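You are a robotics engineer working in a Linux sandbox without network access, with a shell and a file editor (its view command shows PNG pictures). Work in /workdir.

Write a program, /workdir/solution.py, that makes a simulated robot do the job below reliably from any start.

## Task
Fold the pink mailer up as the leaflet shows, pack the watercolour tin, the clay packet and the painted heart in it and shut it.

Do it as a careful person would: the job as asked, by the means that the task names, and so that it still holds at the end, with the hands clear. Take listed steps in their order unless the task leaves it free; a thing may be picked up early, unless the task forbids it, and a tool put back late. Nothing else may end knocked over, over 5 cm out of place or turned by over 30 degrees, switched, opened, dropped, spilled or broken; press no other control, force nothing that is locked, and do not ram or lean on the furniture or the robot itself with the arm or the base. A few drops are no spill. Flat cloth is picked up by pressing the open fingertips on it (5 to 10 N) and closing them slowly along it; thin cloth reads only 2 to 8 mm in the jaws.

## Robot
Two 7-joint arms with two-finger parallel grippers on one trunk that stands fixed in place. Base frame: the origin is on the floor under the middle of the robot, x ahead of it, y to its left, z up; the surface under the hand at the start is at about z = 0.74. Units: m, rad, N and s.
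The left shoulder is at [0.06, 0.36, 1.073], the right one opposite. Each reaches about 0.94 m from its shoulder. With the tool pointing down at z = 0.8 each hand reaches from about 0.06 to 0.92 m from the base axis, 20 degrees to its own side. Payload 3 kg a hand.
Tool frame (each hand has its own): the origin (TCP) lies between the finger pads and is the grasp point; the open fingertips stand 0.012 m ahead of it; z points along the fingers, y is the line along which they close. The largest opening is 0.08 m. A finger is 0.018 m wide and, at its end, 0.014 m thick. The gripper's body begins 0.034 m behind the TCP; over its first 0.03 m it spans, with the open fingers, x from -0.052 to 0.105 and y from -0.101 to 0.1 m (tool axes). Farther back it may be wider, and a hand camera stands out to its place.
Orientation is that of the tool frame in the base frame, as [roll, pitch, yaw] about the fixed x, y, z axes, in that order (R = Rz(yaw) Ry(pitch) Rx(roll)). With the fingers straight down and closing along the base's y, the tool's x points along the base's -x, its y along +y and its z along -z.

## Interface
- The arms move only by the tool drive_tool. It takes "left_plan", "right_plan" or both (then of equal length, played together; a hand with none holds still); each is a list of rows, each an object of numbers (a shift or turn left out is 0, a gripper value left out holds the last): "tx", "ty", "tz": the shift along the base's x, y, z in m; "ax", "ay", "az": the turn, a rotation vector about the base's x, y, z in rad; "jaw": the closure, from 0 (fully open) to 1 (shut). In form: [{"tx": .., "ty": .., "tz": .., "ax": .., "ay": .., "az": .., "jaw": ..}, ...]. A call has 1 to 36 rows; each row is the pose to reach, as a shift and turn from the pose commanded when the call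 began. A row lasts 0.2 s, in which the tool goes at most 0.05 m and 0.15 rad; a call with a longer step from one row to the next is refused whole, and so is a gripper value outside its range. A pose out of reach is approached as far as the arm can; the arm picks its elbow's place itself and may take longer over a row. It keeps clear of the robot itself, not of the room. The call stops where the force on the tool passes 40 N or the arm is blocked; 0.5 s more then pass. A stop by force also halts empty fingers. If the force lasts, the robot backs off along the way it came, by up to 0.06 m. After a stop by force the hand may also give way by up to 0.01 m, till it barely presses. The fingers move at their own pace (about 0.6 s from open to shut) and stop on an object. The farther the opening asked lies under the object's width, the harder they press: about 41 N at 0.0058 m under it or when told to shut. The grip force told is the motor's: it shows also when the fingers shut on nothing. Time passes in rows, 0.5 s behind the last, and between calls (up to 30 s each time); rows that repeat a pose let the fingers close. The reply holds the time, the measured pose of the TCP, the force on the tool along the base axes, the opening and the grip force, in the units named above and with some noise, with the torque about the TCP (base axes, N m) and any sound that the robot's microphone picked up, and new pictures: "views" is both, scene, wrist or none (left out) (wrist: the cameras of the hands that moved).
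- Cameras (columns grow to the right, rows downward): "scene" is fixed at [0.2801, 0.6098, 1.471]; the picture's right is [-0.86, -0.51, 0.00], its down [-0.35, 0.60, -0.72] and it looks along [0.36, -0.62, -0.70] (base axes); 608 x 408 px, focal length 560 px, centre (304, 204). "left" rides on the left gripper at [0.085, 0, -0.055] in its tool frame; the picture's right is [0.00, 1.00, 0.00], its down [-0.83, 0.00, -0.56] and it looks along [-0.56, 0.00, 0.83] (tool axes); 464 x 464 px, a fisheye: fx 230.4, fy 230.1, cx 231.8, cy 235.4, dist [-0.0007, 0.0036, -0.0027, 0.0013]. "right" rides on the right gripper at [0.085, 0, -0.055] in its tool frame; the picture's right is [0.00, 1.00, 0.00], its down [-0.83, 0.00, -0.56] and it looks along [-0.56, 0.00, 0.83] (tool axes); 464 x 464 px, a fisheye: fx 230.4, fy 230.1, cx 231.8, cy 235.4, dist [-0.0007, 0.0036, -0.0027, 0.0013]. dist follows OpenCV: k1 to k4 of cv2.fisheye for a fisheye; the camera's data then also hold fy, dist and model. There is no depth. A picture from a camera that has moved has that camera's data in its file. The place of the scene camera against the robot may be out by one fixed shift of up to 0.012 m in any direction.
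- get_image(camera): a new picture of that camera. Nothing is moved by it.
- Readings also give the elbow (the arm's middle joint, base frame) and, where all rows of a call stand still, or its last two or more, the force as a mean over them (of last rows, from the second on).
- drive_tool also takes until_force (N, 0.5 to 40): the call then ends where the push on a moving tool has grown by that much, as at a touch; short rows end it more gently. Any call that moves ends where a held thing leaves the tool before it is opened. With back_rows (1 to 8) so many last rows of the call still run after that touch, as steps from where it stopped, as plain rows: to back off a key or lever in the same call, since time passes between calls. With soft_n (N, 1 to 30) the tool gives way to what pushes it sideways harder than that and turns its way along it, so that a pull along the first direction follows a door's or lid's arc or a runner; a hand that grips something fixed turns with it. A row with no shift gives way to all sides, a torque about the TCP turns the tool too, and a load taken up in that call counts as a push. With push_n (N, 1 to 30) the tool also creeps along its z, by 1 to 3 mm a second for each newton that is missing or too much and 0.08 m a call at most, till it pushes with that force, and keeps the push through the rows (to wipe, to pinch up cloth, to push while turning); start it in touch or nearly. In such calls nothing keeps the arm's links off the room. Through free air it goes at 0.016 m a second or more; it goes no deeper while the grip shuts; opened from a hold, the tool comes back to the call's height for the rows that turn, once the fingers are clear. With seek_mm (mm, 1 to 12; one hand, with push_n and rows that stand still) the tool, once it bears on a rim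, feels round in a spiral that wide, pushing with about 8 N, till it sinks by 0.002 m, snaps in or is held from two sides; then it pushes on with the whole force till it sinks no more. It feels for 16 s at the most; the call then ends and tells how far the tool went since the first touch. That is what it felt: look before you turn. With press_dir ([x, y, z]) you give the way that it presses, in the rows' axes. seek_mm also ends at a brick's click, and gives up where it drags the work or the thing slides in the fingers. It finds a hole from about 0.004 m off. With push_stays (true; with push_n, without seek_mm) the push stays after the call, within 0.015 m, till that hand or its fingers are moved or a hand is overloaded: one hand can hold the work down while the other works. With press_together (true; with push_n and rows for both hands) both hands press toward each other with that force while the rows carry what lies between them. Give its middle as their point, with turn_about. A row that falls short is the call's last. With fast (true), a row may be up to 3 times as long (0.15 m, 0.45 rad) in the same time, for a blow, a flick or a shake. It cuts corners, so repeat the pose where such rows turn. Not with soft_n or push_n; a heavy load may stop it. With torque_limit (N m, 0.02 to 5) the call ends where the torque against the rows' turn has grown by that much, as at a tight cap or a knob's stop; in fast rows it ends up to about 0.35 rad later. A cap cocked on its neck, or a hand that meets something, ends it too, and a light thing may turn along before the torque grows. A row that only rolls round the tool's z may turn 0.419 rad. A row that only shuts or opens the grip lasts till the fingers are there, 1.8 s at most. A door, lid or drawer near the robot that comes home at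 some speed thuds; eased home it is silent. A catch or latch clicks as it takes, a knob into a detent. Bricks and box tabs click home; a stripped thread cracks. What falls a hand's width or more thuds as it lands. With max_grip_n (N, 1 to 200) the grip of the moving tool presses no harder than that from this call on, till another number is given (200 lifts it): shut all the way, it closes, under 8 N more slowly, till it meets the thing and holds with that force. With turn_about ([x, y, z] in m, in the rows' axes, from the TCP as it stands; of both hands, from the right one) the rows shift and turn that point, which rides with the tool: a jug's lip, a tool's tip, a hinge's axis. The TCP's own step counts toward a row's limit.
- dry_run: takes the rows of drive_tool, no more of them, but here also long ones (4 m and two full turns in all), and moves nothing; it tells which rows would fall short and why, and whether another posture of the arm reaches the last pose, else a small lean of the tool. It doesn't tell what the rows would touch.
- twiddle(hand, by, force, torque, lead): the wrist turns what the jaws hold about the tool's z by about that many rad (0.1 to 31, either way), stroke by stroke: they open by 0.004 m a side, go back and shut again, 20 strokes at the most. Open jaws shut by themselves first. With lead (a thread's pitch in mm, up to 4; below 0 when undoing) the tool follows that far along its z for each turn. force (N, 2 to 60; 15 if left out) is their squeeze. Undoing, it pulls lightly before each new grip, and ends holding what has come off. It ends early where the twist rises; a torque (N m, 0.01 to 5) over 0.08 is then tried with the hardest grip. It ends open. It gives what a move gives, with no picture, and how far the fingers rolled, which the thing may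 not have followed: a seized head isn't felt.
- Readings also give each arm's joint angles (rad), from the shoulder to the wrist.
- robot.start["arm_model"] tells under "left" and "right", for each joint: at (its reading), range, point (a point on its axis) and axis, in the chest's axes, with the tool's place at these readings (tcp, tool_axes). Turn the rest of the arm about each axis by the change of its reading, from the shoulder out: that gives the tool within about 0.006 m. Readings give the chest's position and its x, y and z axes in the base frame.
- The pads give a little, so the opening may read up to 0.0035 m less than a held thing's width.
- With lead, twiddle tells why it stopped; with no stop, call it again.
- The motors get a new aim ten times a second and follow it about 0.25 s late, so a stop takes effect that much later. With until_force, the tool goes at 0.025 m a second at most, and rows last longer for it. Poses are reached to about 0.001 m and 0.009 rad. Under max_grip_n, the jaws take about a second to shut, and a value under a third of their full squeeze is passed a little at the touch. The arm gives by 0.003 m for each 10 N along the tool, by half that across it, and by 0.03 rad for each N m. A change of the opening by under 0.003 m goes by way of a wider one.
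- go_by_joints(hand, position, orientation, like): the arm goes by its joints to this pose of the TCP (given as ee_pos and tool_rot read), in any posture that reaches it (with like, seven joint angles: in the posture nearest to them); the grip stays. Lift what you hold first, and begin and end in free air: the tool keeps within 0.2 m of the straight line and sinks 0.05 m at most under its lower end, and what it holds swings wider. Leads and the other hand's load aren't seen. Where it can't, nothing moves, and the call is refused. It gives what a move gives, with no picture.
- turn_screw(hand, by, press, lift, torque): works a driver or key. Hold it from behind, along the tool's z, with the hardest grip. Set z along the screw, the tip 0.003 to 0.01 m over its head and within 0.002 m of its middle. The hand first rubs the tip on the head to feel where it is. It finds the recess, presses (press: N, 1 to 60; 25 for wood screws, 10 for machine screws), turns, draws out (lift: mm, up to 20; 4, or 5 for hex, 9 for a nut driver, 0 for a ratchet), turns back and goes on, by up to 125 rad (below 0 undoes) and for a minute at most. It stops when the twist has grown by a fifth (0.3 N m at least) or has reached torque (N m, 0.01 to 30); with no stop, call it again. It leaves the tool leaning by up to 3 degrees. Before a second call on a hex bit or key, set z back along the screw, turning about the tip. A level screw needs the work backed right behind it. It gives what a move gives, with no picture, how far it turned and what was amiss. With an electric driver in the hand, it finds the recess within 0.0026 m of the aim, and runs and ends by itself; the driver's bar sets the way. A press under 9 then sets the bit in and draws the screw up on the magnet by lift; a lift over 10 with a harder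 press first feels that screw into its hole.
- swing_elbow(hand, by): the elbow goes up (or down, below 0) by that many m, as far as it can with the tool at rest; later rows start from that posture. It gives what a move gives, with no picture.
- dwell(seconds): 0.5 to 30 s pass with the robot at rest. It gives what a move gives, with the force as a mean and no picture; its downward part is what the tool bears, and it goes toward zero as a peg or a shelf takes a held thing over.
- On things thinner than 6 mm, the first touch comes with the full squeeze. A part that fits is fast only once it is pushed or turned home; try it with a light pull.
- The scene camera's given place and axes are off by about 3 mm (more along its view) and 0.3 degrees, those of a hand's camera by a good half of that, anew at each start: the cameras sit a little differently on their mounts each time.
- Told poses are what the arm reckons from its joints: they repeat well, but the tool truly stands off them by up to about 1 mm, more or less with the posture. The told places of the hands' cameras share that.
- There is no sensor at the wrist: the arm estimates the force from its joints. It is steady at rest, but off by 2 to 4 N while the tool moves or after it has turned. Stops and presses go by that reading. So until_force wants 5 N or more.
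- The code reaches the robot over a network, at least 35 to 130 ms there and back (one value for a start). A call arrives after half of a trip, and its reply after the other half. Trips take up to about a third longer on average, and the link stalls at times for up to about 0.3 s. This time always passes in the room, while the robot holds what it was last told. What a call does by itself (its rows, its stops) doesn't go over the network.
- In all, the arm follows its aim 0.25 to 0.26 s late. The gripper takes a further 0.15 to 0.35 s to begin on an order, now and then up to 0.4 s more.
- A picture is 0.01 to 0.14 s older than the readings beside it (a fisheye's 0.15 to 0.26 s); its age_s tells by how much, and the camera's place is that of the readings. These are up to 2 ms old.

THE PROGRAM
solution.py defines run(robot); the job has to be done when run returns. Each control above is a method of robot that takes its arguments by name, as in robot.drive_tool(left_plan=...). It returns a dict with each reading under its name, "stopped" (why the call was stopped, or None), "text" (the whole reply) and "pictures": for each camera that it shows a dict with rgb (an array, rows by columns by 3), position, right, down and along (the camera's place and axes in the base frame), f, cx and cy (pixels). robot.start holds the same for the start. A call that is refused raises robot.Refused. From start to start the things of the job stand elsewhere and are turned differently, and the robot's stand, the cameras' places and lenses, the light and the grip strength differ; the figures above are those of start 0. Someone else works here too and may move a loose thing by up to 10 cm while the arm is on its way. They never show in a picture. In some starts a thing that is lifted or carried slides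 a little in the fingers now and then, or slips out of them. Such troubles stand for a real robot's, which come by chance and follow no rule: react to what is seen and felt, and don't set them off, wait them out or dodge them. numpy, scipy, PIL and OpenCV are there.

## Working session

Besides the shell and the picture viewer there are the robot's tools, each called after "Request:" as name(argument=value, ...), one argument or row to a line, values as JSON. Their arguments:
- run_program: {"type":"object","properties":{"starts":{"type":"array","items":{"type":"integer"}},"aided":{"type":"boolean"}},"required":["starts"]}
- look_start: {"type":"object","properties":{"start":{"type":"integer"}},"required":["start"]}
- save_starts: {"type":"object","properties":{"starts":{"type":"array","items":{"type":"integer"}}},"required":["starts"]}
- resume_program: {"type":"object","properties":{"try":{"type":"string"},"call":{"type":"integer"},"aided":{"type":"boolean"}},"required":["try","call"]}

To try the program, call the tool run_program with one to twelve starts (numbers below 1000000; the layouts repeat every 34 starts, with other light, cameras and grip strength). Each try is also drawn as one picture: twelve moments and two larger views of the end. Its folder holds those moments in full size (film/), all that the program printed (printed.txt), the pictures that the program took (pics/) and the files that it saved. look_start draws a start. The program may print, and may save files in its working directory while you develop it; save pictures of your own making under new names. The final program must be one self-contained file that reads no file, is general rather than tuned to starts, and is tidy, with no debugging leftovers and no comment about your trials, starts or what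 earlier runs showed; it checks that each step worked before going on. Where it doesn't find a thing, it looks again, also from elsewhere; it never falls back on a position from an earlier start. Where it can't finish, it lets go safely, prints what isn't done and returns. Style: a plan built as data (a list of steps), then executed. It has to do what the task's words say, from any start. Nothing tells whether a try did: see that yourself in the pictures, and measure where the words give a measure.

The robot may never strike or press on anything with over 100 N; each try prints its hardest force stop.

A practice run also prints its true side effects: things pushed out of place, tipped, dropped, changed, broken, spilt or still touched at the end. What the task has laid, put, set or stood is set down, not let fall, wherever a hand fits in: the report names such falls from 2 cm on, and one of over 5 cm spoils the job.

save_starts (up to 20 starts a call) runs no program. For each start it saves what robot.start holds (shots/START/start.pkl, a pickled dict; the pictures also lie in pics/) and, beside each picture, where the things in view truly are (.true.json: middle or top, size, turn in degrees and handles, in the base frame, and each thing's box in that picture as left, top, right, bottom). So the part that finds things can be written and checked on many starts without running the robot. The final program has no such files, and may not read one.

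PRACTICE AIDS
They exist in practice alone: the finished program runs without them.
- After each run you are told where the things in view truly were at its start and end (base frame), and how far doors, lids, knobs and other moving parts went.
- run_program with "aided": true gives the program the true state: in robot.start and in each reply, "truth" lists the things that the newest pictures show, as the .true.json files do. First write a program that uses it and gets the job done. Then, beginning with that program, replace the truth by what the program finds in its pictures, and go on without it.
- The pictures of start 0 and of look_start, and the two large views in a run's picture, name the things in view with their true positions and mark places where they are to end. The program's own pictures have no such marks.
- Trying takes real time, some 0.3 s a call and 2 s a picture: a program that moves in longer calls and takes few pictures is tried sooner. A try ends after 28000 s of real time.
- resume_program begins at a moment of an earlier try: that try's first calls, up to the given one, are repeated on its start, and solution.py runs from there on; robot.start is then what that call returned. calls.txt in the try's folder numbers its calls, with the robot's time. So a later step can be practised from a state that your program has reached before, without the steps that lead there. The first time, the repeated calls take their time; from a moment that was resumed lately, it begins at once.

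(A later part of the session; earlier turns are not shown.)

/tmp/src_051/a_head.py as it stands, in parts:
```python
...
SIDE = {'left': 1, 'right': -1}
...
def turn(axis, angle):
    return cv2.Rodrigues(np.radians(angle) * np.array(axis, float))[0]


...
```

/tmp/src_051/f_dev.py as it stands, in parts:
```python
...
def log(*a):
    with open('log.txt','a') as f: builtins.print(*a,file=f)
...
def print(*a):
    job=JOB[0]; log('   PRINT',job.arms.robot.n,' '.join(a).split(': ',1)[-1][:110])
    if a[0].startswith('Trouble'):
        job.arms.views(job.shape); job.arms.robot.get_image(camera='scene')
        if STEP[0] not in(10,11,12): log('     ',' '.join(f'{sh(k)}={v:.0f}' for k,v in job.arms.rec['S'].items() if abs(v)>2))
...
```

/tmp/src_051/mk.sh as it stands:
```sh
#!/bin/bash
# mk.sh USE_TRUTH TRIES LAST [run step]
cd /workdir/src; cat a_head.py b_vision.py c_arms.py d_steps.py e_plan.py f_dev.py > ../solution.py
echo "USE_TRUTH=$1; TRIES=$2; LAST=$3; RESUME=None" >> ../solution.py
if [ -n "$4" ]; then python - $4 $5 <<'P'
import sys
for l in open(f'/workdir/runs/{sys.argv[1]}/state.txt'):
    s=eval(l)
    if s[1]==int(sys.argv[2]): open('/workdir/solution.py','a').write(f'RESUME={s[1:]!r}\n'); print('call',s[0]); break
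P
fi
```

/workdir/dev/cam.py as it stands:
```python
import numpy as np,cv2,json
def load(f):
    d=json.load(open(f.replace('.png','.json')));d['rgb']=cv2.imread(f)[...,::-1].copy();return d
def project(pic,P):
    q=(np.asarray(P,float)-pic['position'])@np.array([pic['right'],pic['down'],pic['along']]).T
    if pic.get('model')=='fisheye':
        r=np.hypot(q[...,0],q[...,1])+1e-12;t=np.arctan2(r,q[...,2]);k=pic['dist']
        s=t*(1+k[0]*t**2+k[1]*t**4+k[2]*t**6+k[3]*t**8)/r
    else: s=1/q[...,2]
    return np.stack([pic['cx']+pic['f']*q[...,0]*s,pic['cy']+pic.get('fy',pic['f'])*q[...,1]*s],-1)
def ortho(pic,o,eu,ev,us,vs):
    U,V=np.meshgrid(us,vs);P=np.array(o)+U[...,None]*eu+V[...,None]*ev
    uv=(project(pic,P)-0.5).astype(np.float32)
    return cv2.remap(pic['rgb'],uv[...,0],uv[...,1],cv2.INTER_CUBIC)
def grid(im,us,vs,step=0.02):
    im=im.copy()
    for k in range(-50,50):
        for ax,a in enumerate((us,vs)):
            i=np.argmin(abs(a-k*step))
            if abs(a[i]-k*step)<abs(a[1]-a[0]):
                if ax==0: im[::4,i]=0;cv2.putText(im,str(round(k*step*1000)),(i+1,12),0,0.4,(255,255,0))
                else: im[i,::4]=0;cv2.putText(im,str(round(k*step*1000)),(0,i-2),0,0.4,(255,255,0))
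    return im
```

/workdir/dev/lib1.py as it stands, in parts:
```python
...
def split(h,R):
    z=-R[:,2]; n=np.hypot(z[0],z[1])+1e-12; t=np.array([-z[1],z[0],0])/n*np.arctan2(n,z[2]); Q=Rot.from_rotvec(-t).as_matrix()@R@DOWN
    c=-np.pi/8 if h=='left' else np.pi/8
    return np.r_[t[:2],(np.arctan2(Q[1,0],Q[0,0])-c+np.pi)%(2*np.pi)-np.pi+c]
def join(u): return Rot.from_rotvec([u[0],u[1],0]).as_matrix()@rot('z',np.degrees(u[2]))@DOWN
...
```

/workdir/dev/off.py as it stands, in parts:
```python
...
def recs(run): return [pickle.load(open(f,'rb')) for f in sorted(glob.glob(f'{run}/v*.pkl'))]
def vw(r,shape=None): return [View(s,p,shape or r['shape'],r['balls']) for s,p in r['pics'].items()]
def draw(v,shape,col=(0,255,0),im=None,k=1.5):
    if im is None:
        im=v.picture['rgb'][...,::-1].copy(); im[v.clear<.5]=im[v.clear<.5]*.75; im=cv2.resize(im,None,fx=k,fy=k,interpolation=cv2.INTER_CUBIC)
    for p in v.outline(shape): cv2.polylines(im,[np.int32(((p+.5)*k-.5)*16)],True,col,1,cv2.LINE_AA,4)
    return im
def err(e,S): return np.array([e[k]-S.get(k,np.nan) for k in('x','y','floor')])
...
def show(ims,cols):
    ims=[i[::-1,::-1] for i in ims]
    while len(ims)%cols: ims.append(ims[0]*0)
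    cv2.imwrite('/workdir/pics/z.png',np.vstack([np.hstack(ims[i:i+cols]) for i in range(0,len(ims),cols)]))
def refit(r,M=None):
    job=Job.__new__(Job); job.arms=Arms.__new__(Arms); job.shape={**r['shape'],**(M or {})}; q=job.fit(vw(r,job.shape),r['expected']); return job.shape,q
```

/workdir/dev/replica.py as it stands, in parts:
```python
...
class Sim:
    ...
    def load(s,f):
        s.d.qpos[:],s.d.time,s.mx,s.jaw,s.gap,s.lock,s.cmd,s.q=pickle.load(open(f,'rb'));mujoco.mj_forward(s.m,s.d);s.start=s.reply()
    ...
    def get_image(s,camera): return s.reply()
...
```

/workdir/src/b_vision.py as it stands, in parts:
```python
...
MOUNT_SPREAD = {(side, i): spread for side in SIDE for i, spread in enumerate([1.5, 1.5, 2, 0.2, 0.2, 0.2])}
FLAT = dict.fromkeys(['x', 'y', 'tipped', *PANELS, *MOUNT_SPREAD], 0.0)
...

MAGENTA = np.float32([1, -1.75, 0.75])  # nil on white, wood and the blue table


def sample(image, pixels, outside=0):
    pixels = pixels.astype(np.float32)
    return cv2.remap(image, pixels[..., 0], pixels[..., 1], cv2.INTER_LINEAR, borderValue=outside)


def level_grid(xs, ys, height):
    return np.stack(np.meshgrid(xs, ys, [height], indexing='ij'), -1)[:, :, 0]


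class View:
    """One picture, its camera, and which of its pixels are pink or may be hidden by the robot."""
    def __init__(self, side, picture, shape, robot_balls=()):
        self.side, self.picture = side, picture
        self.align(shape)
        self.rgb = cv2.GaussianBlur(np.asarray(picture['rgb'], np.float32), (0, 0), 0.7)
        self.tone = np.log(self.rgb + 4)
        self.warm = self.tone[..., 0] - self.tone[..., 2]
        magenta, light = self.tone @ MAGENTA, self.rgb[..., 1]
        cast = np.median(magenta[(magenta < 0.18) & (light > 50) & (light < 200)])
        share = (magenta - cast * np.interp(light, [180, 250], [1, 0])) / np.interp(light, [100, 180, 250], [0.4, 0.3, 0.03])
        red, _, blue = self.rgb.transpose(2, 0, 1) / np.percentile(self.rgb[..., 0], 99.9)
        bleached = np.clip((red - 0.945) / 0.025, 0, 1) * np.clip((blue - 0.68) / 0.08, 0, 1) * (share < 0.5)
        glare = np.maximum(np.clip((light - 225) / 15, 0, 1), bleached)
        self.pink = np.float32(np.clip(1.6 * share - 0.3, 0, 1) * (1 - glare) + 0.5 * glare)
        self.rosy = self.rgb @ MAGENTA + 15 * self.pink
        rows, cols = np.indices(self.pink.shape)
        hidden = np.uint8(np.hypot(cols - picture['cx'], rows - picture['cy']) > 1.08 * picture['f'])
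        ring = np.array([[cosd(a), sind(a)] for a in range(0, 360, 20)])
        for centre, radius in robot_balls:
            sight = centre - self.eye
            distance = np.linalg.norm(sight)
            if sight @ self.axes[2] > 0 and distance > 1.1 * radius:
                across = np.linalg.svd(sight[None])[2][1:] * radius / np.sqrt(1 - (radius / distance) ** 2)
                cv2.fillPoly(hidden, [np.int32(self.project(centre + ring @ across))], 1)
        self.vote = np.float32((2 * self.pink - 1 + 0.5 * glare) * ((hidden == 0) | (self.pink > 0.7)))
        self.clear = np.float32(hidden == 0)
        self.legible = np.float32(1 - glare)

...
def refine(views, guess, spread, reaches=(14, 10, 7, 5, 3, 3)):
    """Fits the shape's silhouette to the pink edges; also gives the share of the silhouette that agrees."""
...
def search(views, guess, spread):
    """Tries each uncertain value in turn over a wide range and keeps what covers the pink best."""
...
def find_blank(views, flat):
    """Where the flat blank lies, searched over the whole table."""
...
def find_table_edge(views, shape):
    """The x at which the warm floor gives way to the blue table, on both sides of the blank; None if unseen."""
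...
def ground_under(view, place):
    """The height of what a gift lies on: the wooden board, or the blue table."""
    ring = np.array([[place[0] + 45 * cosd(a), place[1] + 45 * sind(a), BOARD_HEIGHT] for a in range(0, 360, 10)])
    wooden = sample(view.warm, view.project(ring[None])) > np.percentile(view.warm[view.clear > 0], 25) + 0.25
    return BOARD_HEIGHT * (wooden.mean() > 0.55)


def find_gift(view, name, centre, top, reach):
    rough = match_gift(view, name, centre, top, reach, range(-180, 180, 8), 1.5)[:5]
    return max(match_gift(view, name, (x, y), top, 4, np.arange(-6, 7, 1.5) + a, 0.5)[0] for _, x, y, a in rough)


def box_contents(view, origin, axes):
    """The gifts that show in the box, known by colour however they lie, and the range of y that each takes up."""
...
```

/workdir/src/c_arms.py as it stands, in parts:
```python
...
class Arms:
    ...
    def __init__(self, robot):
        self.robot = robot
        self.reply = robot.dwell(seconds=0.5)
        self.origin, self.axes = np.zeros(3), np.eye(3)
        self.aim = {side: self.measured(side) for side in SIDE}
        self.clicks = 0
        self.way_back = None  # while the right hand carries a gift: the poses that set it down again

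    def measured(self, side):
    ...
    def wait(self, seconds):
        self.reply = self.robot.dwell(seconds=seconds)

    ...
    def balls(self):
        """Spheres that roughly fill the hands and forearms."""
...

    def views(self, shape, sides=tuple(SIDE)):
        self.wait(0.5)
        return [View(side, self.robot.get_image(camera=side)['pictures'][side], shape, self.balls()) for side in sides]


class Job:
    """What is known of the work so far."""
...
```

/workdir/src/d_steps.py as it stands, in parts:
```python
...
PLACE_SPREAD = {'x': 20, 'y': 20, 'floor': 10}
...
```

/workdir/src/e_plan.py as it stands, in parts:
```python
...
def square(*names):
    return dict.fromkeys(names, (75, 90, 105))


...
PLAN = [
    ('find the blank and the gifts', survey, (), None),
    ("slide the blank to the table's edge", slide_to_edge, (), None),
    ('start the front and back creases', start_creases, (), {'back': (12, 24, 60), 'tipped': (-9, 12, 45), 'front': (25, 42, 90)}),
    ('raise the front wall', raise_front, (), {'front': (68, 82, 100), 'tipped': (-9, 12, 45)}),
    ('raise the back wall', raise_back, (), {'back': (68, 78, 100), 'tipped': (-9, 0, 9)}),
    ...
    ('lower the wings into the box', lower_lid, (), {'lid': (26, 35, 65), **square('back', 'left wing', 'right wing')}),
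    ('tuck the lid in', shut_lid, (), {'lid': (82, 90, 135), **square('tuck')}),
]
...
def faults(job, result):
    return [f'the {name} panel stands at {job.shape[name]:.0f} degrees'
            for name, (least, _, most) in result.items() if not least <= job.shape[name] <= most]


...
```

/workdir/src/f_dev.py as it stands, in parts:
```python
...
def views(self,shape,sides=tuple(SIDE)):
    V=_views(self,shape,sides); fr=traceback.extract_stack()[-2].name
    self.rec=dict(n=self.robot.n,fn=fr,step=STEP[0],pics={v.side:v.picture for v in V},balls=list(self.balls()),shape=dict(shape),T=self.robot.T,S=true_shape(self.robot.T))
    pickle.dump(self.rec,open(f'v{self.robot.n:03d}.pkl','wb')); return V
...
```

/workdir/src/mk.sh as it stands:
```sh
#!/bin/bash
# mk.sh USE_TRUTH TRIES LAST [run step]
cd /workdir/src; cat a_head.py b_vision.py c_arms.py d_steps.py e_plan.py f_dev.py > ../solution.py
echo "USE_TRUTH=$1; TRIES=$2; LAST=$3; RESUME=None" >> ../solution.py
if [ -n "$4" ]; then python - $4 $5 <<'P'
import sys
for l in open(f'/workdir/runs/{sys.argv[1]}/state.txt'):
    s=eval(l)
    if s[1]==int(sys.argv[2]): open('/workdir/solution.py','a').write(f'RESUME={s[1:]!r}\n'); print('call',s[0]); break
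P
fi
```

```bash
cd /workdir && cat > dev/cast2.py <<'E'
import glob,os,numpy as np,cv2,sys
for d in sys.argv[1:]:
    for side in('left','right'):
        f=sorted(glob.glob(f'runs/{d}/pics/*{side}.png')); v=[]
        for x in f:
            im=cv2.imread(x)[400:445,160:304,::-1].reshape(-1,3).astype(float); ok=(im.max(1)<235)
            t=np.log(np.median(im[ok],0)+4) if ok.sum()>300 else np.full(3,np.nan)
            v.append(f"{100*(t[0]-t[2]):.0f}/{100*(t@[1,-1.75,.75]):.0f}"+('s' if ok.mean()<0.9 else ''))
        print(d,side,' '.join(v))
        print('  max',[np.percentile(cv2.imread(f[i])[...,::-1].reshape(-1,3),99.9,axis=0).astype(int).tolist() for i in (0,1,2,-1)])
E
python dev/cast2.py 073_start192 073_start193 067_start180; head -c 1500 dev/off.py; wc -l dev/{t,t2,tv,g7,g6,o1,o2,chroma}.py
```

```text
073_start192 left 13/5s 11/3s 17/4s 8/-1 26/-0 15/14 10/-1 16/0 16/-1 17/-1 17/5s 16/0 17/0 17/-1 16/-1 9/-2 9/-1 9/-2 9/-2 9/-1 9/-1 8/-2 10/-1 10/-1 11/-2
  max [[255, 255, 238], [252, 241, 223], [255, 255, 237], [251, 239, 234]]
073_start192 right 40/15s 39/15s 40/17s 42/11 nan/nans 50/29s 49/12 46/12 47/11 47/12 46/11 nan/nans 47/12 47/11 47/11 54/10 50/12s 45/12 40/16s 40/17s 55/10 39/17s 54/10 51/12 51/11 40/15s 38/16s 55/11 52/12 49/10 40/13s 37/15s 55/10 55/10 55/11 55/11 56/10 55/12
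  max [[255, 241, 193], [255, 251, 202], [255, 254, 208], [255, 218, 189]]
073_start193 left 7/5s 6/4s 9/3s 3/-2 18/-1 8/11 6/-2 11/-1 9/-2 11/-2 8/8 9/-1 10/-1 9/-1 8/-3 5/-2 6/-2 5/-2 5/-1 5/-1 5/-3 5/-2 6/-3 6/-3 7/-2
  max [[255, 255, 240], [255, 255, 247], [255, 255, 246], [255, 254, 252]]
073_start193 right 0/5s -1/4s 0/3s 4/-0 11/-1s 5/13s 6/-2 7/0 6/-0 7/-1 7/-0 3/2 7/0 7/0 7/-1 11/-1 9/-1 4/-0 -5/2s -5/3s 12/-1 9/-1 2/-0 -4/1s -2/3s 12/-0 9/-1 11/-1 12/-1 9/-0 11/-1 -4/1s -3/2s 12/-1 12/-1 12/-2 13/-1 13/-1 13/-0
  max [[255, 255, 253], [255, 255, 255], [255, 255, 255], [255, 255, 255]]
067_start180 left -3/-3s -4/-2s -5/-2 -8/-6 7/-7 -5/6 -2/-6 -2/-6 -4/-5 -2/-4 -3/2 -2/-5 -1/-5 -2/-6 -2/-6 -6/-5 -6/-6 -6/-6 -6/-6 -7/-7 -7/-5 -5/-5 -5/-5 -5/-5
  max [[237, 242, 229], [237, 241, 228], [222, 228, 213], [219, 228, 234]]
067_start180 right 6/-1s 5/-2s 21/-7 8/-2 20/-7 20/-2 13/-4 12/-4 12/-3 13/-4 12/-4 6/1 13/-4 12/-5 12/-4 17/-4 16/-6 8/-5 0/-2 1/3 18/-3 16/-5 10/-5 0/-2 0/-0 18/-4 16/-5 15/-5 1/-1s 1/1 17/-4 18/-4 18/-4 19/-4 18/-3 19/-4
  max [[253, 247, 223], [249, 241, 219], [221, 216, 196], [242, 232, 229]]
import pickle,glob,sys,time
for f in('a_head','b_vision','c_arms','d_steps','e_plan'): exec(open(f'/workdir/src/{f}.py').read())
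np.set_printoptions(precision=1,suppress=True,linewidth=200)
def recs(run): return [pickle.load(open(f,'rb')) for f in sorted(glob.glob(f'{run}/v*.pkl'))]
def vw(r,shape=None): return [View(s,p,shape or r['shape'],r['balls']) for s,p in r['pics'].items()]
def draw(v,shape,col=(0,255,0),im=None,k=1.5):
    if im is None:
        im=v.picture['rgb'][...,::-1].copy(); im[v.clear<.5]=im[v.clear<.5]*.75; im=cv2.resize(im,None,fx=k,fy=k,interpolation=cv2.INTER_CUBIC)
    for p in v.outline(shape): cv2.polylines(im,[np.int32(((p+.5)*k-.5)*16)],True,col,1,cv2.LINE_AA,4)
    return im
def err(e,S): return np.array([e[k]-S.get(k,np.nan) for k in('x','y','floor')])
def calib(R):
    V=sum((vw(r) for r in R[1:4]),[]); return refine(V,R[1]['shape'],{**PLACE_SPREAD,**MOUNT_SPREAD})
def show(ims,cols):
    ims=[i[::-1,::-1] for i in ims]
    while len(ims)%cols: ims.append(ims[0]*0)
    cv2.imwrite('/workdir/pics/z.png',np.vstack([np.hstack(ims[i:i+cols]) for i in range(0,len(ims),cols)]))
def refit(r,M=None):
    job=Job.__new__(Job); job.arms=Arms.__new__(Arms); job.shape={**r['shape'],**(M or {})}; q=job.fit(vw(r,job.shape),r['expected']); return job.shape,q
   7 dev/t.py
  17 dev/t2.py
  10 dev/tv.py
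  13 dev/g7.py
  26 dev/g6.py
   6 dev/o1.py
  19 dev/o2.py
  12 dev/chroma.py
 110 total
```

Request:
save_starts(
  starts=[5000,5001,5002,5003,5004,5005,5006,5007,5008,5009,5010,5011,5012,5013,5014,5015,5016,5017,5018,5019],
)

```text
shots/5000: start.pkl, pics/000_scene.true.json, pics/000_right.true.json, pics/000_left.true.json
shots/5001: start.pkl, pics/000_scene.true.json, pics/000_right.true.json, pics/000_left.true.json
shots/5002: start.pkl, pics/000_scene.true.json, pics/000_right.true.json, pics/000_left.true.json
shots/5003: start.pkl, pics/000_scene.true.json, pics/000_right.true.json, pics/000_left.true.json
shots/5004: start.pkl, pics/000_scene.true.json, pics/000_right.true.json, pics/000_left.true.json
shots/5005: start.pkl, pics/000_scene.true.json, pics/000_right.true.json, pics/000_left.true.json
shots/5006: start.pkl, pics/000_scene.true.json, pics/000_right.true.json, pics/000_left.true.json
shots/5007: start.pkl, pics/000_scene.true.json, pics/000_right.true.json, pics/000_left.true.json
shots/5008: start.pkl, pics/000_scene.true.json, pics/000_right.true.json, pics/000_left.true.json
shots/5009: start.pkl, pics/000_scene.true.json, pics/000_right.true.json, pics/000_left.true.json
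shots/5010: start.pkl, pics/000_scene.true.json, pics/000_right.true.json, pics/000_left.true.json
shots/5011: start.pkl, pics/000_scene.true.json, pics/000_right.true.json, pics/000_left.true.json
shots/5012: start.pkl, pics/000_scene.true.json, pics/000_right.true.json, pics/000_left.true.json
shots/5013: start.pkl, pics/000_scene.true.json, pics/000_right.true.json, pics/000_left.true.json
shots/5014: start.pkl, pics/000_scene.true.json, pics/000_right.true.json, pics/000_left.true.json
shots/5015: start.pkl, pics/000_scene.true.json, pics/000_right.true.json, pics/000_left.true.json
shots/5016: start.pkl, pics/000_scene.true.json, pics/000_right.true.json, pics/000_left.true.json
shots/5017: start.pkl, pics/000_scene.true.json, pics/000_right.true.json, pics/000_left.true.json
shots/5018: start.pkl, pics/000_scene.true.json, pics/000_right.true.json, pics/000_left.true.json
shots/5019: start.pkl, pics/000_scene.true.json, pics/000_right.true.json, pics/000_left.true.json
```

```bash
cd /workdir && cat > dev/outl.py <<'E'
import glob,os,numpy as np,cv2,re
rows={}
for x in sorted(glob.glob('runs/*/pics/000_*.png')+glob.glob('shots/*/pics/*.png')):
    st=int(re.search(r'(?:start|shots/)(\d+)',x)[1]); cam=re.search(r'_(left|right|scene)',os.path.basename(x))[1]
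    if (st,cam) in rows: continue
    im=cv2.imread(x)[...,::-1].astype(np.float32)
    if cam=='scene': p=im[20:120,10:120].reshape(-1,3); c=im
    else: p=im[400:445,160:304].reshape(-1,3); c=im[100:360,100:360]
    ok=p.max(1)<240
    t=np.log(np.median(p[ok],0)+4) if ok.sum()>300 else np.full(3,np.nan)
    g=c[...,1]; lap=cv2.Laplacian(g,cv2.CV_32F); gr=np.hypot(*np.gradient(cv2.GaussianBlur(g,(0,0),.6))); g2=np.hypot(*np.gradient(cv2.GaussianBlur(g,(0,0),2.5)))
    rows[st,cam]=(t[0]-t[2],t@[1,-1.75,.75],np.median(g),np.median(abs(lap)),np.percentile(gr,99)/np.percentile(g2,99))
for cam in('left','right','scene'):
    K=[k for k in rows if k[1]==cam]; A=np.array([rows[k] for k in K]); print(cam,len(K))
    for j,n in enumerate(('warm','mag','light','noise','sharp')):
        o=[i for i in np.argsort(A[:,j]) if np.isfinite(A[i,j])]
        print('  ',n,' '.join(f'{K[i][0]}:{A[i,j]:.2f}' for i in o[:4]),f'.. {np.nanmedian(A[:,j]):.2f} ..',' '.join(f'{K[i][0]}:{A[i,j]:.2f}' for i in o[-4:]))
E
python dev/outl.py
```

```text
left 154
   warm 5010:-0.09 11:-0.08 5002:-0.07 31:-0.05 .. 0.08 .. 196:0.19 168:0.20 189:0.20 148:0.22
   mag 180:-0.02 5002:-0.02 136:-0.02 170:-0.01 .. 0.03 .. 144:0.09 140:0.10 24:0.11 148:0.15
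   light 143:80.00 122:91.00 139:91.00 109:93.00 .. 119.00 .. 140:176.00 5016:179.00 5002:181.00 102:182.00
   noise 108:2.00 147:2.00 139:2.00 157:2.00 .. 3.00 .. 103:6.00 133:6.00 19:6.00 5013:6.00
   sharp 161:1.63 16:1.64 198:1.69 21:1.69 .. 2.03 .. 189:2.46 5012:2.47 158:2.48 143:2.55
right 154
   warm 31:-0.09 5009:-0.05 171:-0.03 5008:-0.02 .. 0.06 .. 17:0.16 154:0.16 186:0.21 192:0.40
   mag 5001:-0.03 5015:-0.02 147:-0.02 119:-0.02 .. 0.03 .. 168:0.07 144:0.07 121:0.09 192:0.15
   light 109:65.00 5014:88.00 23:91.00 188:91.00 .. 114.00 .. 127:159.00 14:161.00 151:168.00 129:212.00
   noise 0:2.00 18:2.00 31:2.00 108:2.00 .. 3.00 .. 142:6.00 5009:6.00 5011:6.00 7:6.00
   sharp 15:1.73 116:1.77 192:1.81 5007:1.85 .. 2.13 .. 165:2.63 180:2.66 191:2.68 129:2.87
scene 154
   warm 153:-0.18 180:-0.05 167:-0.04 31:-0.02 .. 0.10 .. 122:0.23 148:0.24 161:0.25 130:0.29
   mag 101:-0.37 113:-0.36 128:-0.30 107:-0.08 .. 0.00 .. 102:0.05 144:0.05 161:0.09 148:0.10
   light 198:107.00 143:110.00 26:111.00 107:116.00 .. 138.00 .. 156:181.00 19:187.00 137:189.00 110:208.00
   noise 20:2.00 31:3.00 105:3.00 5:3.00 .. 4.00 .. 127:7.00 5001:7.00 33:8.00 9:8.00
   sharp 177:2.26 8:2.29 129:2.38 175:2.42 .. 2.83 .. 5015:3.32 5016:3.38 116:3.38 9:3.44
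```

```bash
cd /workdir && cat dev/o2.py dev/g7.py; nproc; python - <<'E'
import pickle,glob
for f in sorted(glob.glob('runs/072_start184/v*.pkl')):
    r=pickle.load(open(f,'rb')); print(r['n'],r['fn'],r['step'],end='; ')
E
```

```text
from off import *
acc=0;W=0; xs=np.arange(-130,295,.5); ys=np.arange(0,235,.5)
for run in sorted(glob.glob('/workdir/runs/039*')):
    R=recs(run); sh,q=calib(R)
    for r in R[1:4]:
        for v in vw(r,sh):
            G=np.stack(np.meshgrid(xs,ys*SIDE[v.side],[3],indexing='ij'),-1)[:,:,0]@turn(Z,sh['floor']).T+[sh['x'],sh['y'],0]
            w=((v.eye[2])/np.linalg.norm(G-v.eye,axis=2)**2*300)**4*sample(v.clear,v.project(G)); acc=acc+w[...,None]*sample(v.rgb,v.project(G)); W=W+w[...,None]
im=np.uint8(acc/W)[...,::-1].transpose(1,0,2).copy()
for n,p in PANELS.items(): cv2.polylines(im,[np.int32((np.array(p[3])-[xs[0],0])*2)],True,(0,255,0),1)
pl=np.full((300,850,3),255,np.uint8); R=recs('/workdir/runs/039_start5'); sh,q=calib(R)
import cam
L=[(v,{**sh,**R[-1]['S'],'back':24,'front':43}) for v in vw(R[-1])]+[(View('left',cam.load('../runs/026_start0/pics/130_left.png'),FLAT),{**FLAT,'x':493,'y':75,'back':77,'front':80,**{k:75 for k in PANELS if 'ear' in k}})]
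for i,(v,s) in enumerate(L):
    m=v.cover(v.outline(s)); mag=v.tone@MAGENTA; g=v.rgb[...,1]
    for k,c in(((cv2.dilate(m,np.ones((70,70)))>cv2.dilate(m,np.ones((7,7)))),(200,120,0)),(cv2.erode(m,np.ones((7,7)))>0,(0,0,255))):
        pl[np.clip(200-mag[k]*400,0,299).astype(int),i*280+g[k].astype(int)]=c
pl[::40]=0
cv2.imwrite('../pics/z.png',np.vstack([im,pl]))
from g6 import *
from multiprocessing import Pool
cv2.setNumThreads(1)
def one(d):
    tag,r,c,p,t,close=d; v,=vw(r); name='clay'
    rough=match_gift(v,name,c,22,130,range(-180,180,8),1.5)
    fine=lambda L:[match_gift(v,name,(x,y),22,4,np.arange(-6,7,1.5)+a,0.5)[0] for _,x,y,a in L]
    d=lambda m:np.linalg.norm(np.array(m[1:3])-p[:2])
    good=[m for m in fine(rough[:5]) if d(m)<7]; bad=[m for m in fine([m for m in rough if d(m)>14][:4]) if d(m)>7]
    return (round(max(good)[0],2) if good else 0, round(max(bad)[0],2) if bad else 0, tag, 'close'*close)
if __name__=='__main__':
    R=Pool(2).map(one,dataset())
    print(len(R),'lowest true',sorted(R)[:14],'\nhighest false',sorted(R,key=lambda r:-r[1])[:10])
2
5 survey 0; 11 survey 0; 16 survey 0; 20 survey 0; 24 slide_to_edge 1; 32 look 1; 54 look 2; 68 look 3; 82 look 4; 100 fold_ears 5; 106 look 5; 124 fold_ears 6; 130 look 6; 161 look 7; 188 look 8; 191 seek_gift 10; 194 pick_up 10; 201 slide_in_hand 10; 208 look_into_box 10; 214 look 10; 217 seek_gift 11; 220 pick_up 11; 227 slide_in_hand 11; 235 look_into_box 11; 241 look 11; 244 seek_gift 12; 247 pick_up 12; 254 slide_in_hand 12; 261 look_into_box 12; 267 look 12; 277 look 13; 287 look 14; 297 look 15; 306 look 16; 317 look 17; 
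```

```bash
cd /workdir/dev && cat > wb.py <<'E'
from off import *
from multiprocessing import Pool
cv2.setNumThreads(1)
BT=np.array([0.045,0,-0.07])
def cast_of(rgb):
    body=np.log(rgb[400:445,160:304].reshape(-1,3)+4.0); shade=np.median(body[body[:,1]<=np.percentile(body[:,1],30)],0); return shade-shade[1]-BT
GN={10:'tin',11:'clay',12:'heart'}
def one(a):
    run,k,band=a; R=recs(run); C={'left':[],'right':[]}; bad=[]; m={}
    def note(n,v): m.setdefault(n,[]).append(v)
    for r in R:
        for s,p in r['pics'].items():
            rgb=np.uint8(np.clip(p['rgb']*np.exp(k*np.array([0.22,0,-0.13])),0,255)); C[s].append(cast_of(rgb)); c=np.median(C[s],0); c-=np.clip(c,-band,band)
            r['pics'][s]={**p,'rgb':rgb*np.exp(-c)}
    st={eval(l)[1]:eval(l) for l in open(run+'/state.txt')}
    V=vw(R[0],FLAT); sh,q=refine(V,find_blank(V,FLAT),PLACE_SPREAD); note('q0',q)
    V=sum((vw(r) for r in R[1:4]),[]); sh,q=refine(V,sh,{**PLACE_SPREAD,**MOUNT_SPREAD}); note('q1',q); note('-e1',-np.hypot(*err(sh,R[3]['S'])[:2]))
    e=find_table_edge(V,sh); note('-edge',-abs(e-st[1][3]) if e else -99)
    for r in R[4:]:
        if 'expected' in r:
            sh,q=refit(r); note('q',q); note('-e',-np.hypot(*err(sh,r['S'])[:2]))
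            job=Job.__new__(Job); job.shape=sh; f=faults(job,PLAN[r['step']][3] or {})
            if f: bad.append((r['n'],f))
        elif r['fn']=='seek_gift':
            n=GN[r['step']]; t=[t for k_,t in r['T'].items() if n in k_.split()]; v,=vw(r)
            if not t: continue
            s,x,y,_=find_gift(v,n,np.array(st[r['step']][4][n]),22,130); note(n,s*(np.hypot(x-t[0]['centre'][0]*1000,y-t[0]['centre'][1]*1000)<8)); note('ground',ground_under(v,(x,y)))
        elif r['fn']=='look_into_box':
            v,=vw(r); S=r['shape']; c=box_contents(v,np.array([S['x'],S['y'],0]),turn(Z,S['floor']))
            if set(c)!={GN[i] for i in range(10,r['step']+1)}: bad.append((r['step'],''.join(k_[0] for k_ in c)))
    return {k_:np.nanmin(v) for k_,v in m.items()},bad,np.nanmean(m['q']),-np.nanmean(m['-e'])
if __name__=='__main__':
    runs=sum((sorted(glob.glob('/workdir/runs/'+p)) for p in sys.argv[1].split(',')),[])
    for k,band in eval(sys.argv[2]):
        O=Pool(2).map(one,[(r,k,band) for r in runs])
        print(k,band,' '.join(f'{n}={np.nanmin([o[0][n] for o in O]):.2f}' for n in O[0][0]),'mq=%.3f me=%.2f'%(np.mean([o[2] for o in O]),np.mean([o[3] for o in O])),str([(r[-3:],o[1]) for r,o in zip(runs,O) if o[1]])[:300],flush=True)
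E
time python wb.py '072_start18[4-7],069_start129,058_start140' '[(0,9),(0,0),(1,9),(1,0),(-1,9),(-1,0)]' 2>&1 | grep -v -i warn
```

```text
0 9 q0=0.96 q1=0.97 -e1=-1.51 -edge=-0.00 q=0.77 -e=-2.54 tin=0.91 ground=0.00 clay=0.76 heart=0.97 mq=0.951 me=1.03 [('140', [(11, 't')])]
0 0 q0=0.97 q1=0.96 -e1=-1.50 -edge=-1.03 q=0.77 -e=-2.54 tin=0.91 ground=0.00 clay=0.76 heart=0.97 mq=0.947 me=1.04 [('140', [(11, 't')])]
1 9 q0=0.77 q1=0.72 -e1=-1.83 -edge=-99.00 q=0.67 -e=-3.78 tin=0.83 ground=0.00 clay=0.00 heart=0.96 mq=0.860 me=1.12 [('184', [(11, 'c'), (12, 'ch')]), ('185', [(11, 'c'), (12, 'ch')]), ('186', [(10, ''), (11, 'c'), (12, 'ch')]), ('187', [(11, 'c'), (12, 'ch')]), ('129', [(11, 'c'), (12, 'ch'), (294, ['the left wing panel stands at 17 degrees'])]), ('140', [(11, 't'), (11, 'tch')])]
1 0 q0=0.81 q1=0.93 -e1=-1.89 -edge=-1.93 q=0.79 -e=-2.48 tin=0.83 ground=0.00 clay=0.62 heart=0.96 mq=0.922 me=1.08 [('140', [(11, 't')])]
-1 9 q0=0.90 q1=0.94 -e1=-1.51 -edge=-3.87 q=0.79 -e=-2.65 tin=0.89 ground=0.00 clay=0.66 heart=0.97 mq=0.930 me=1.06 [('184', [(11, 't'), (12, 'th')]), ('185', [(11, 't'), (12, 'th')]), ('187', [(11, 't'), (12, 'th')]), ('129', [(11, 't'), (12, 'th')]), ('140', [(11, 't'), (11, 't'), (12, 'th')])]
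-1 0 q0=0.94 q1=0.95 -e1=-1.51 -edge=-1.01 q=0.77 -e=-2.55 tin=0.89 ground=0.00 clay=0.66 heart=0.97 mq=0.943 me=1.05 [('140', [(11, 't')])]
real	4m37.211s
user	8m35.427s
sys	0m10.070s
```

```bash
cd /workdir/dev && python - <<'E'
s=open('wb.py').read()
s=s.replace("run,k,band=a;","run,k,band,gain,blur,noise,sides=a;")
s=s.replace("rgb=np.uint8(np.clip(p['rgb']*np.exp(k*np.array([0.22,0,-0.13])),0,255));","rgb=np.float32(p['rgb']); rgb=rgb if s[0] not in sides else (cv2.GaussianBlur(rgb,(0,0),blur) if blur else rgb)*gain*np.exp(k*np.array([0.22,0,-0.13]))+noise*np.random.randn(*rgb.shape); rgb=np.uint8(np.clip(rgb,0,255));")
s=s.replace(" c-=np.clip(c,-band,band)","")
s=s.replace("'rgb':rgb*np.exp(-c)}","'rgb':rgb*np.exp(-c) if band==0 else np.minimum(rgb*np.exp(c.max()-c),255) if band==1 else np.minimum(rgb*np.exp(-c),255)}")
s=s.replace("for k,band in eval","for A in eval").replace("[(r,k,band) for r in runs]","[(r,*A) for r in runs]").replace("print(k,band,","print(A,")
s=s.replace("note('ground',ground_under(v,(x,y)))","g=ground_under(v,(x,y)); bad+=[(n,'ground',g)]*int(abs(t[0]['centre'][2]*1000-748-g)>3)")
s=s.replace("for i in range(10,r['step']+1)}:","for i in range(10,r['step']+1)} and not(run.endswith('140') and r['step']==11):")
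open('wb.py','w').write(s)
E
time python wb.py '072_start18[4-7],069_start157,058_start140' '[(0,1,1,0,0,"lr"),(1,1,1,0,0,"lr"),(1,2,1,0,0,"lr"),(-1,1,1,0,0,"lr"),(-1,2,1,0,0,"lr"),(0,2,1.6,0,0,"l"),(0,2,1.6,0,0,"r"),(0,2,.5,0,1,"lr"),(0,2,1,1.2,0,"lr"),(0,2,1,0,8,"lr")]' 2>&1 | grep -v -i warn
```

```text
(0, 1, 1, 0, 0, 'lr') q0=0.94 q1=0.98 -e1=-1.51 -edge=-1.01 q=0.74 -e=-2.47 tin=0.95 clay=0.80 heart=0.99 mq=0.952 me=1.03 []
(1, 1, 1, 0, 0, 'lr') q0=0.81 q1=0.95 -e1=-1.87 -edge=-1.99 q=0.75 -e=-2.47 tin=0.94 clay=0.67 heart=0.98 mq=0.933 me=1.04 [('184', [(317, ['the tuck panel stands at 66 degrees'])])]
(1, 2, 1, 0, 0, 'lr') q0=0.81 q1=0.94 -e1=-1.89 -edge=-1.93 q=0.78 -e=-2.48 tin=0.94 clay=0.62 heart=0.97 mq=0.924 me=1.05 []
(-1, 1, 1, 0, 0, 'lr') q0=0.81 q1=0.96 -e1=-1.60 -edge=-1.03 q=0.74 -e=-2.57 tin=0.95 clay=0.77 heart=0.98 mq=0.945 me=1.02 []
(-1, 2, 1, 0, 0, 'lr') q0=0.94 q1=0.98 -e1=-1.51 -edge=-1.01 q=0.77 -e=-2.46 tin=0.95 clay=0.78 heart=0.99 mq=0.947 me=1.04 []
(0, 2, 1.6, 0, 0, 'l') q0=0.87 q1=0.92 -e1=-1.68 -edge=-1.41 q=0.71 -e=-2.57 tin=0.95 clay=0.78 heart=0.99 mq=0.922 me=1.09 []
(0, 2, 1.6, 0, 0, 'r') q0=0.90 q1=0.93 -e1=-1.81 -edge=-1.24 q=0.75 -e=-3.84 tin=0.87 clay=0.62 heart=0.95 mq=0.919 me=1.10 [('184', [(161, ['the right outer panel stands at 1 degrees', 'the right top panel stands at 37 degrees']), ('heart', 'ground', np.int64(0))]), ('185', [('heart', 'ground', np.int64(0))]), ('186', [('heart', 'ground', np.int64(0))]), ('187', [('heart', 'ground', np.int64(0))]), ('157', [('heart', 'g
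(0, 2, 0.5, 0, 1, 'lr') q0=0.93 q1=0.98 -e1=-1.33 -edge=-0.14 q=0.77 -e=-2.33 tin=0.95 clay=0.77 heart=0.99 mq=0.928 me=1.07 []
(0, 2, 1, 1.2, 0, 'lr') q0=0.94 q1=0.98 -e1=-1.47 -edge=-1.03 q=0.74 -e=-2.63 tin=0.95 clay=0.76 heart=0.98 mq=0.941 me=1.10 []
(0, 2, 1, 0, 8, 'lr') q0=0.91 q1=0.96 -e1=-1.36 -edge=-0.98 q=0.82 -e=-2.34 tin=0.93 clay=0.75 heart=0.98 mq=0.900 me=1.10 [('184', [(317, ['the tuck panel stands at 66 degrees'])])]
real	7m42.113s
user	14m14.679s
sys	0m18.967s
```

```bash
cd /workdir/dev && cat > o3.py <<'E'
from off import *
ims=[]
for run,n,g in (('072_start184',161,1.6),('069_start129',None,1)):
    r=[r for r in recs('/workdir/runs/'+run) if r['step']==7][-1]
    p=r['pics']['right']; p['rgb']=np.uint8(np.clip(p['rgb']*float(g),0,255))
    sh,q=refit(r); print(q,{k:round(float(sh[k])) for k in r['expected']})
    v=vw(r,sh)[1]
    ims+=[draw(v,sh,k=1.1),cv2.resize(np.uint8(np.dstack([v.vote]*3)*100+127),None,fx=1.1,fy=1.1),draw(vw(r,sh)[0],sh,k=1.1)]
show(ims,3)
E
python o3.py
```

```text
0.9132653061224489 {'right outer': 1, 'right top': 37, 'right inner': 90, 'right front ear': 92, 'right back ear': 89, 'front': 86, 'back': 88}
0.9411764705882353 {'right outer': 84, 'right top': 91, 'right inner': 90, 'right front ear': 89, 'right back ear': 88, 'front': 86, 'back': 88}
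```

View /workdir/pics/z.png

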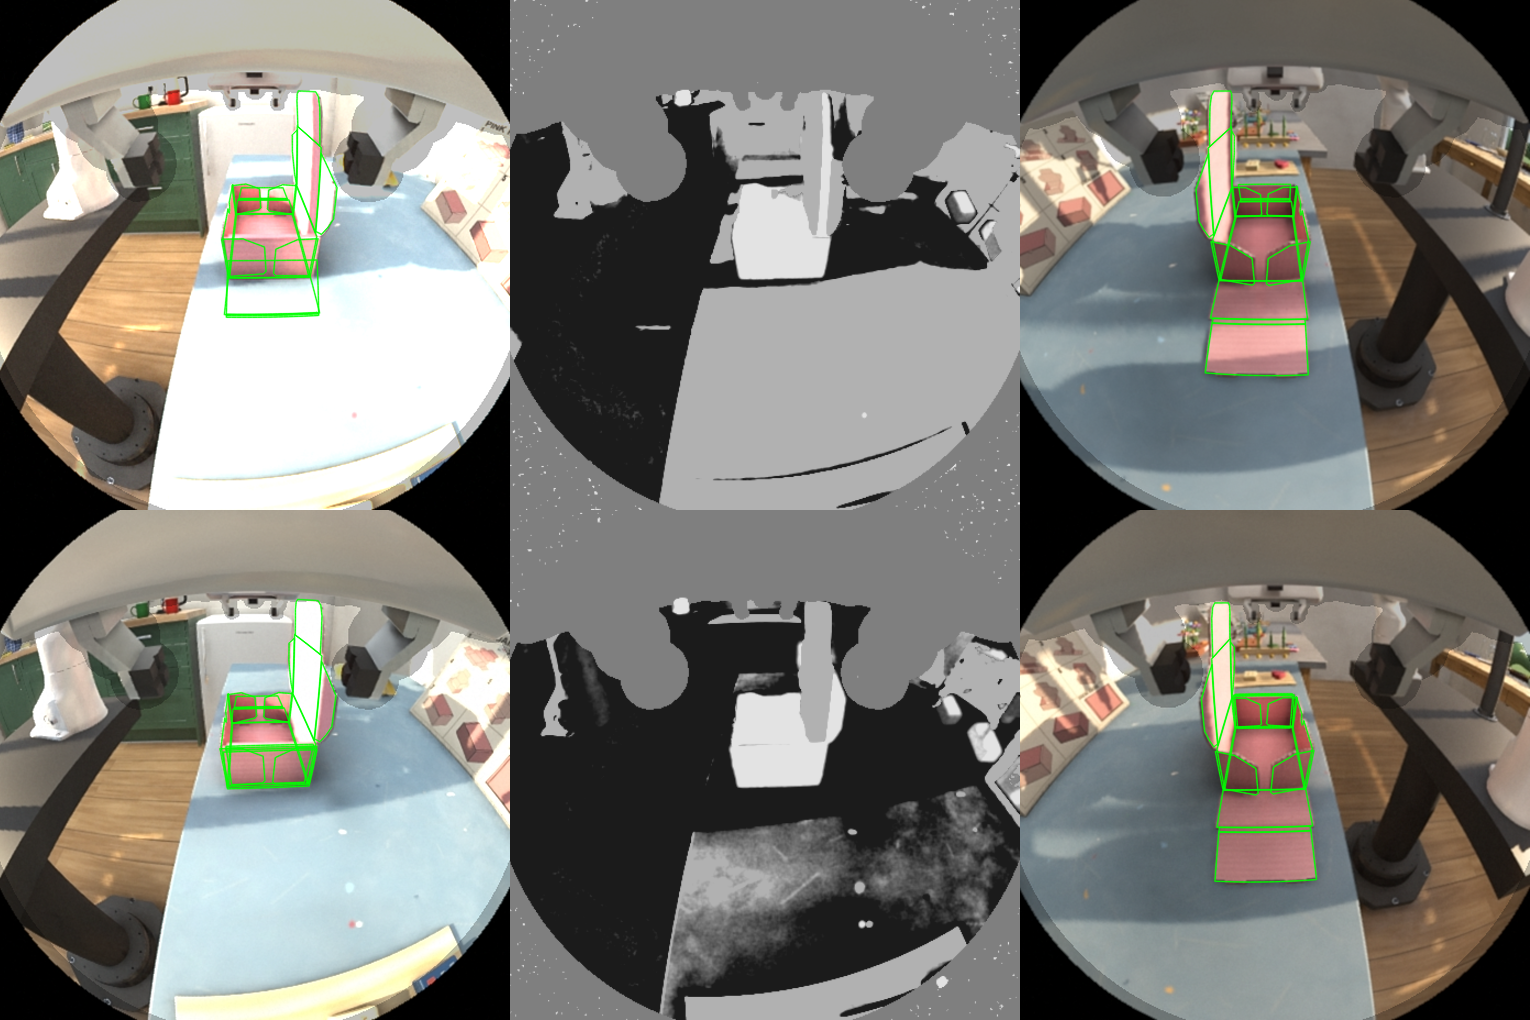

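```bash
cd /workdir && python - <<'E'
s=open('src/b_vision.py').read()
s=s.replace("""MAGENTA = np.float32([1, -1.75, 0.75])  # nil on white, wood and the blue table

""","""MAGENTA = np.float32([1, -1.75, 0.75])  # nil on white, wood and the blue table
HAND_TINT = np.array([0.045, 0, -0.07])  # the white hand's log colour in the room's light, against its green


def colour_cast(picture):
    \"\"\"How far a hand camera's log colours are off, judged by the shaded part of the hand at the picture's foot.\"\"\"
    hand = np.log(np.asarray(picture['rgb'])[400:445, 160:304].reshape(-1, 3) + 4.0)
    shade = np.median(hand[hand[:, 1] <= np.percentile(hand[:, 1], 30)], axis=0)
    return shade - shade[1] - HAND_TINT

""")
s=s.replace("""        self.vote = np.float32((2 * self.pink - 1 + 0.5 * glare) * ((hidden == 0) | (self.pink > 0.7)))
""","""        sunlit_card = glare * (glare[hidden == 0].mean() < 0.3)  # wider glare takes in the table too
        self.vote = np.float32((2 * self.pink - 1 + 0.5 * sunlit_card) * ((hidden == 0) | (self.pink > 0.7)))
""")
open('src/b_vision.py','w').write(s)
s=open('src/c_arms.py').read()
s=s.replace("""        self.clicks = 0
        self.way_back""","""        self.clicks = 0
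        self.casts = {side: [] for side in SIDE}
        self.way_back""")
s=s.replace("""    def views(self, shape, sides=tuple(SIDE)):
        self.wait(0.5)
        return [View(side, self.robot.get_image(camera=side)['pictures'][side], shape, self.balls()) for side in sides]
""","""    def picture(self, side):
        \"\"\"A new picture from a hand's camera, with that camera's colour cast taken out.\"\"\"
        picture = self.robot.get_image(camera=side)['pictures'][side]
        self.casts[side].append(colour_cast(picture))
        return {**picture, 'rgb': np.minimum(picture['rgb'] * np.exp(-np.median(self.casts[side], axis=0)), 255)}

    def views(self, shape, sides=tuple(SIDE)):
        self.wait(0.5)
        return [View(side, self.picture(side), shape, self.balls()) for side in sides]
""")
open('src/c_arms.py','w').write(s)
s=open('src/e_plan.py').read()
s=s.replace("{'lid': (82, 90, 135), **square('tuck')}","{'lid': (82, 90, 135), 'tuck': (60, 90, 135)}")
open('src/e_plan.py','w').write(s)
s=open('src/f_dev.py').read()
s=s.replace("pics={v.side:v.picture for v in V}","pics={v.side:{**v.picture,'rgb':np.uint8(v.picture['rgb']+.5)} for v in V}")
open('src/f_dev.py','w').write(s)
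E
cd dev; sed -i "s/bad+=\[(n,'ground',g)\]\*int(/bad+=[(n,'ground',g)]*int(gain<1.5 and /" wb.py; time python wb.py '072_start18[4-7],069_start157,058_start140' '[(0,2,1.6,0,0,"l"),(0,2,1.6,0,0,"r"),(0,2,1.3,0,0,"r")]' 2>&1 | grep -v -i warn;  python wb.py '051*,058*,069_start1[257][971]' '[(0,2,1,0,0,"l")]' 2>&1 | grep -v -i warn
```

```text
(0, 2, 1.6, 0, 0, 'l') q0=0.87 q1=0.92 -e1=-1.68 -edge=-1.41 q=0.71 -e=-2.57 tin=0.95 clay=0.78 heart=0.99 mq=0.922 me=1.09 []
(0, 2, 1.6, 0, 0, 'r') q0=0.90 q1=0.93 -e1=-1.81 -edge=-1.24 q=0.75 -e=-3.84 tin=0.87 clay=0.62 heart=0.95 mq=0.919 me=1.10 []
(0, 2, 1.3, 0, 0, 'r') q0=0.94 q1=0.96 -e1=-1.83 -edge=-1.07 q=0.76 -e=-2.84 tin=0.93 clay=0.71 heart=0.97 mq=0.934 me=1.04 []
(0, 2, 1, 0, 0, 'l') q0=0.89 q1=0.96 -e1=-2.16 -edge=-1.02 q=0.15 -e=-2.83 mq=0.929 me=1.14 [('107', [(170, ['the right outer panel stands at 0 degrees', 'the right top panel stands at 0 degrees', 'the right inner panel stands at 0 degrees', 'the right back ear panel stands at 72 degrees', 'the back panel stands at 74 degrees']), (174, ['the right outer panel stands at 0 degrees', 'the rig
real	2m12.670s
user	4m8.006s
sys	0m4.458s
```

```bash
cd /workdir/dev; sed -i 's/\[:300\],flush/[:900],flush/' wb.py; python wb.py '058*,051_start1[23]*,069_start1[257][971]' '[(0,2,1,0,0,"l")]' 2>&1 | grep -v -i warn; grep -c "PRINT" ../runs/05[18]*/log.txt | grep -v ':1$' | tr '\n' ' '
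cd /workdir; src/mk.sh 0 3 8 072_start187 7; cat >> solution.py <<'E'

_ofw=on_front_wall; CNT=[0]; _rs=raise_side
def raise_side(job,side): CNT[0]+=1; _rs(job,side)
def on_front_wall(s,angle,opening,height=45,roll=0,sink=0): return _ofw(s,angle,opening,height,roll*(CNT[0]>1),sink)
E
```

```text
Traceback (most recent call last):
  File "/workdir/dev/wb.py", line 36, in <module>
    print(A,' '.join(f'{n}={np.nanmin([o[0][n] for o in O]):.2f}' for n in O[0][0]),'mq=%.3f me=%.2f'%(np.mean([o[2] for o in O]),np.mean([o[3] for o in O])),str([(r[-3:],o[1]) for r,o in zip(runs,O) if o[1]])[:900],flush=True)
            ~~~~~~~~^^^^^^^^^^^^^^^^^^^^^^^^^^^^^^^^^^^^^^^^^^^^^^^^^^^^^^^^^^^^^^^
  File "/workdir/dev/wb.py", line 36, in <genexpr>
    print(A,' '.join(f'{n}={np.nanmin([o[0][n] for o in O]):.2f}' for n in O[0][0]),'mq=%.3f me=%.2f'%(np.mean([o[2] for o in O]),np.mean([o[3] for o in O])),str([(r[-3:],o[1]) for r,o in zip(runs,O) if o[1]])[:900],flush=True)
                                       ~~~~^^^
KeyError: 'heart'
../runs/051_start107/log.txt:5 ../runs/051_start123/log.txt:2 ../runs/051_start127/log.txt:5 ../runs/051_start129/log.txt:5 ../runs/058_start140/log.txt:2 ../runs/058_start143/log.txt:2 ../runs/058_start144/log.txt:2 ../runs/058_start146/log.txt:2 call 131
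```

```bash
cd /workdir/dev; sed -i 's/np.nanmin(\[o\[0\]\[n\] for o in O\])/np.nanmin([o[0].get(n,np.nan) or np.nan for o in O])/' wb.py; python wb.py '058*,051_start1[23]*,069_start1[257][971]' '[(0,2,1,0,0,"l")]' 2>&1 | grep -v -i warn
```

```text
(0, 2, 1, 0, 0, 'l') q0=0.89 q1=0.96 -e1=-2.16 -edge=-1.02 q=0.77 -e=-2.83 tin=0.91 clay=0.75 heart=0.97 mq=0.944 me=1.15 [('129', [('heart', 'ground', np.int64(0))]), ('143', [(187, ['the left outer panel stands at 50 degrees', 'the left top panel stands at 70 degrees', 'the left inner panel stands at 35 degrees', 'the left front ear panel stands at 75 degrees', 'the left back ear panel stands at 70 degrees'])]), ('144', [(188, ['the left outer panel stands at 50 degrees', 'the left top panel stands at 70 degrees', 'the left inner panel stands at 35 degrees', 'the left front ear panel stands at 75 degrees', 'the left back ear panel stands at 72 degrees'])]), ('146', [(12, 'tc')]), ('123', [(11, 't')]), ('127', [(194, ['the left outer panel stands at 4 degrees', 'the left top panel stands at -5 degrees', 'the left inner panel stands at -3 degrees', 'the left back ear panel stands at 73 degrees']), (315, ['the tuck panel stands at 1 degrees']), (329, ['the tuck panel stands at 1 degrees']), (342, ['the tuck 
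```

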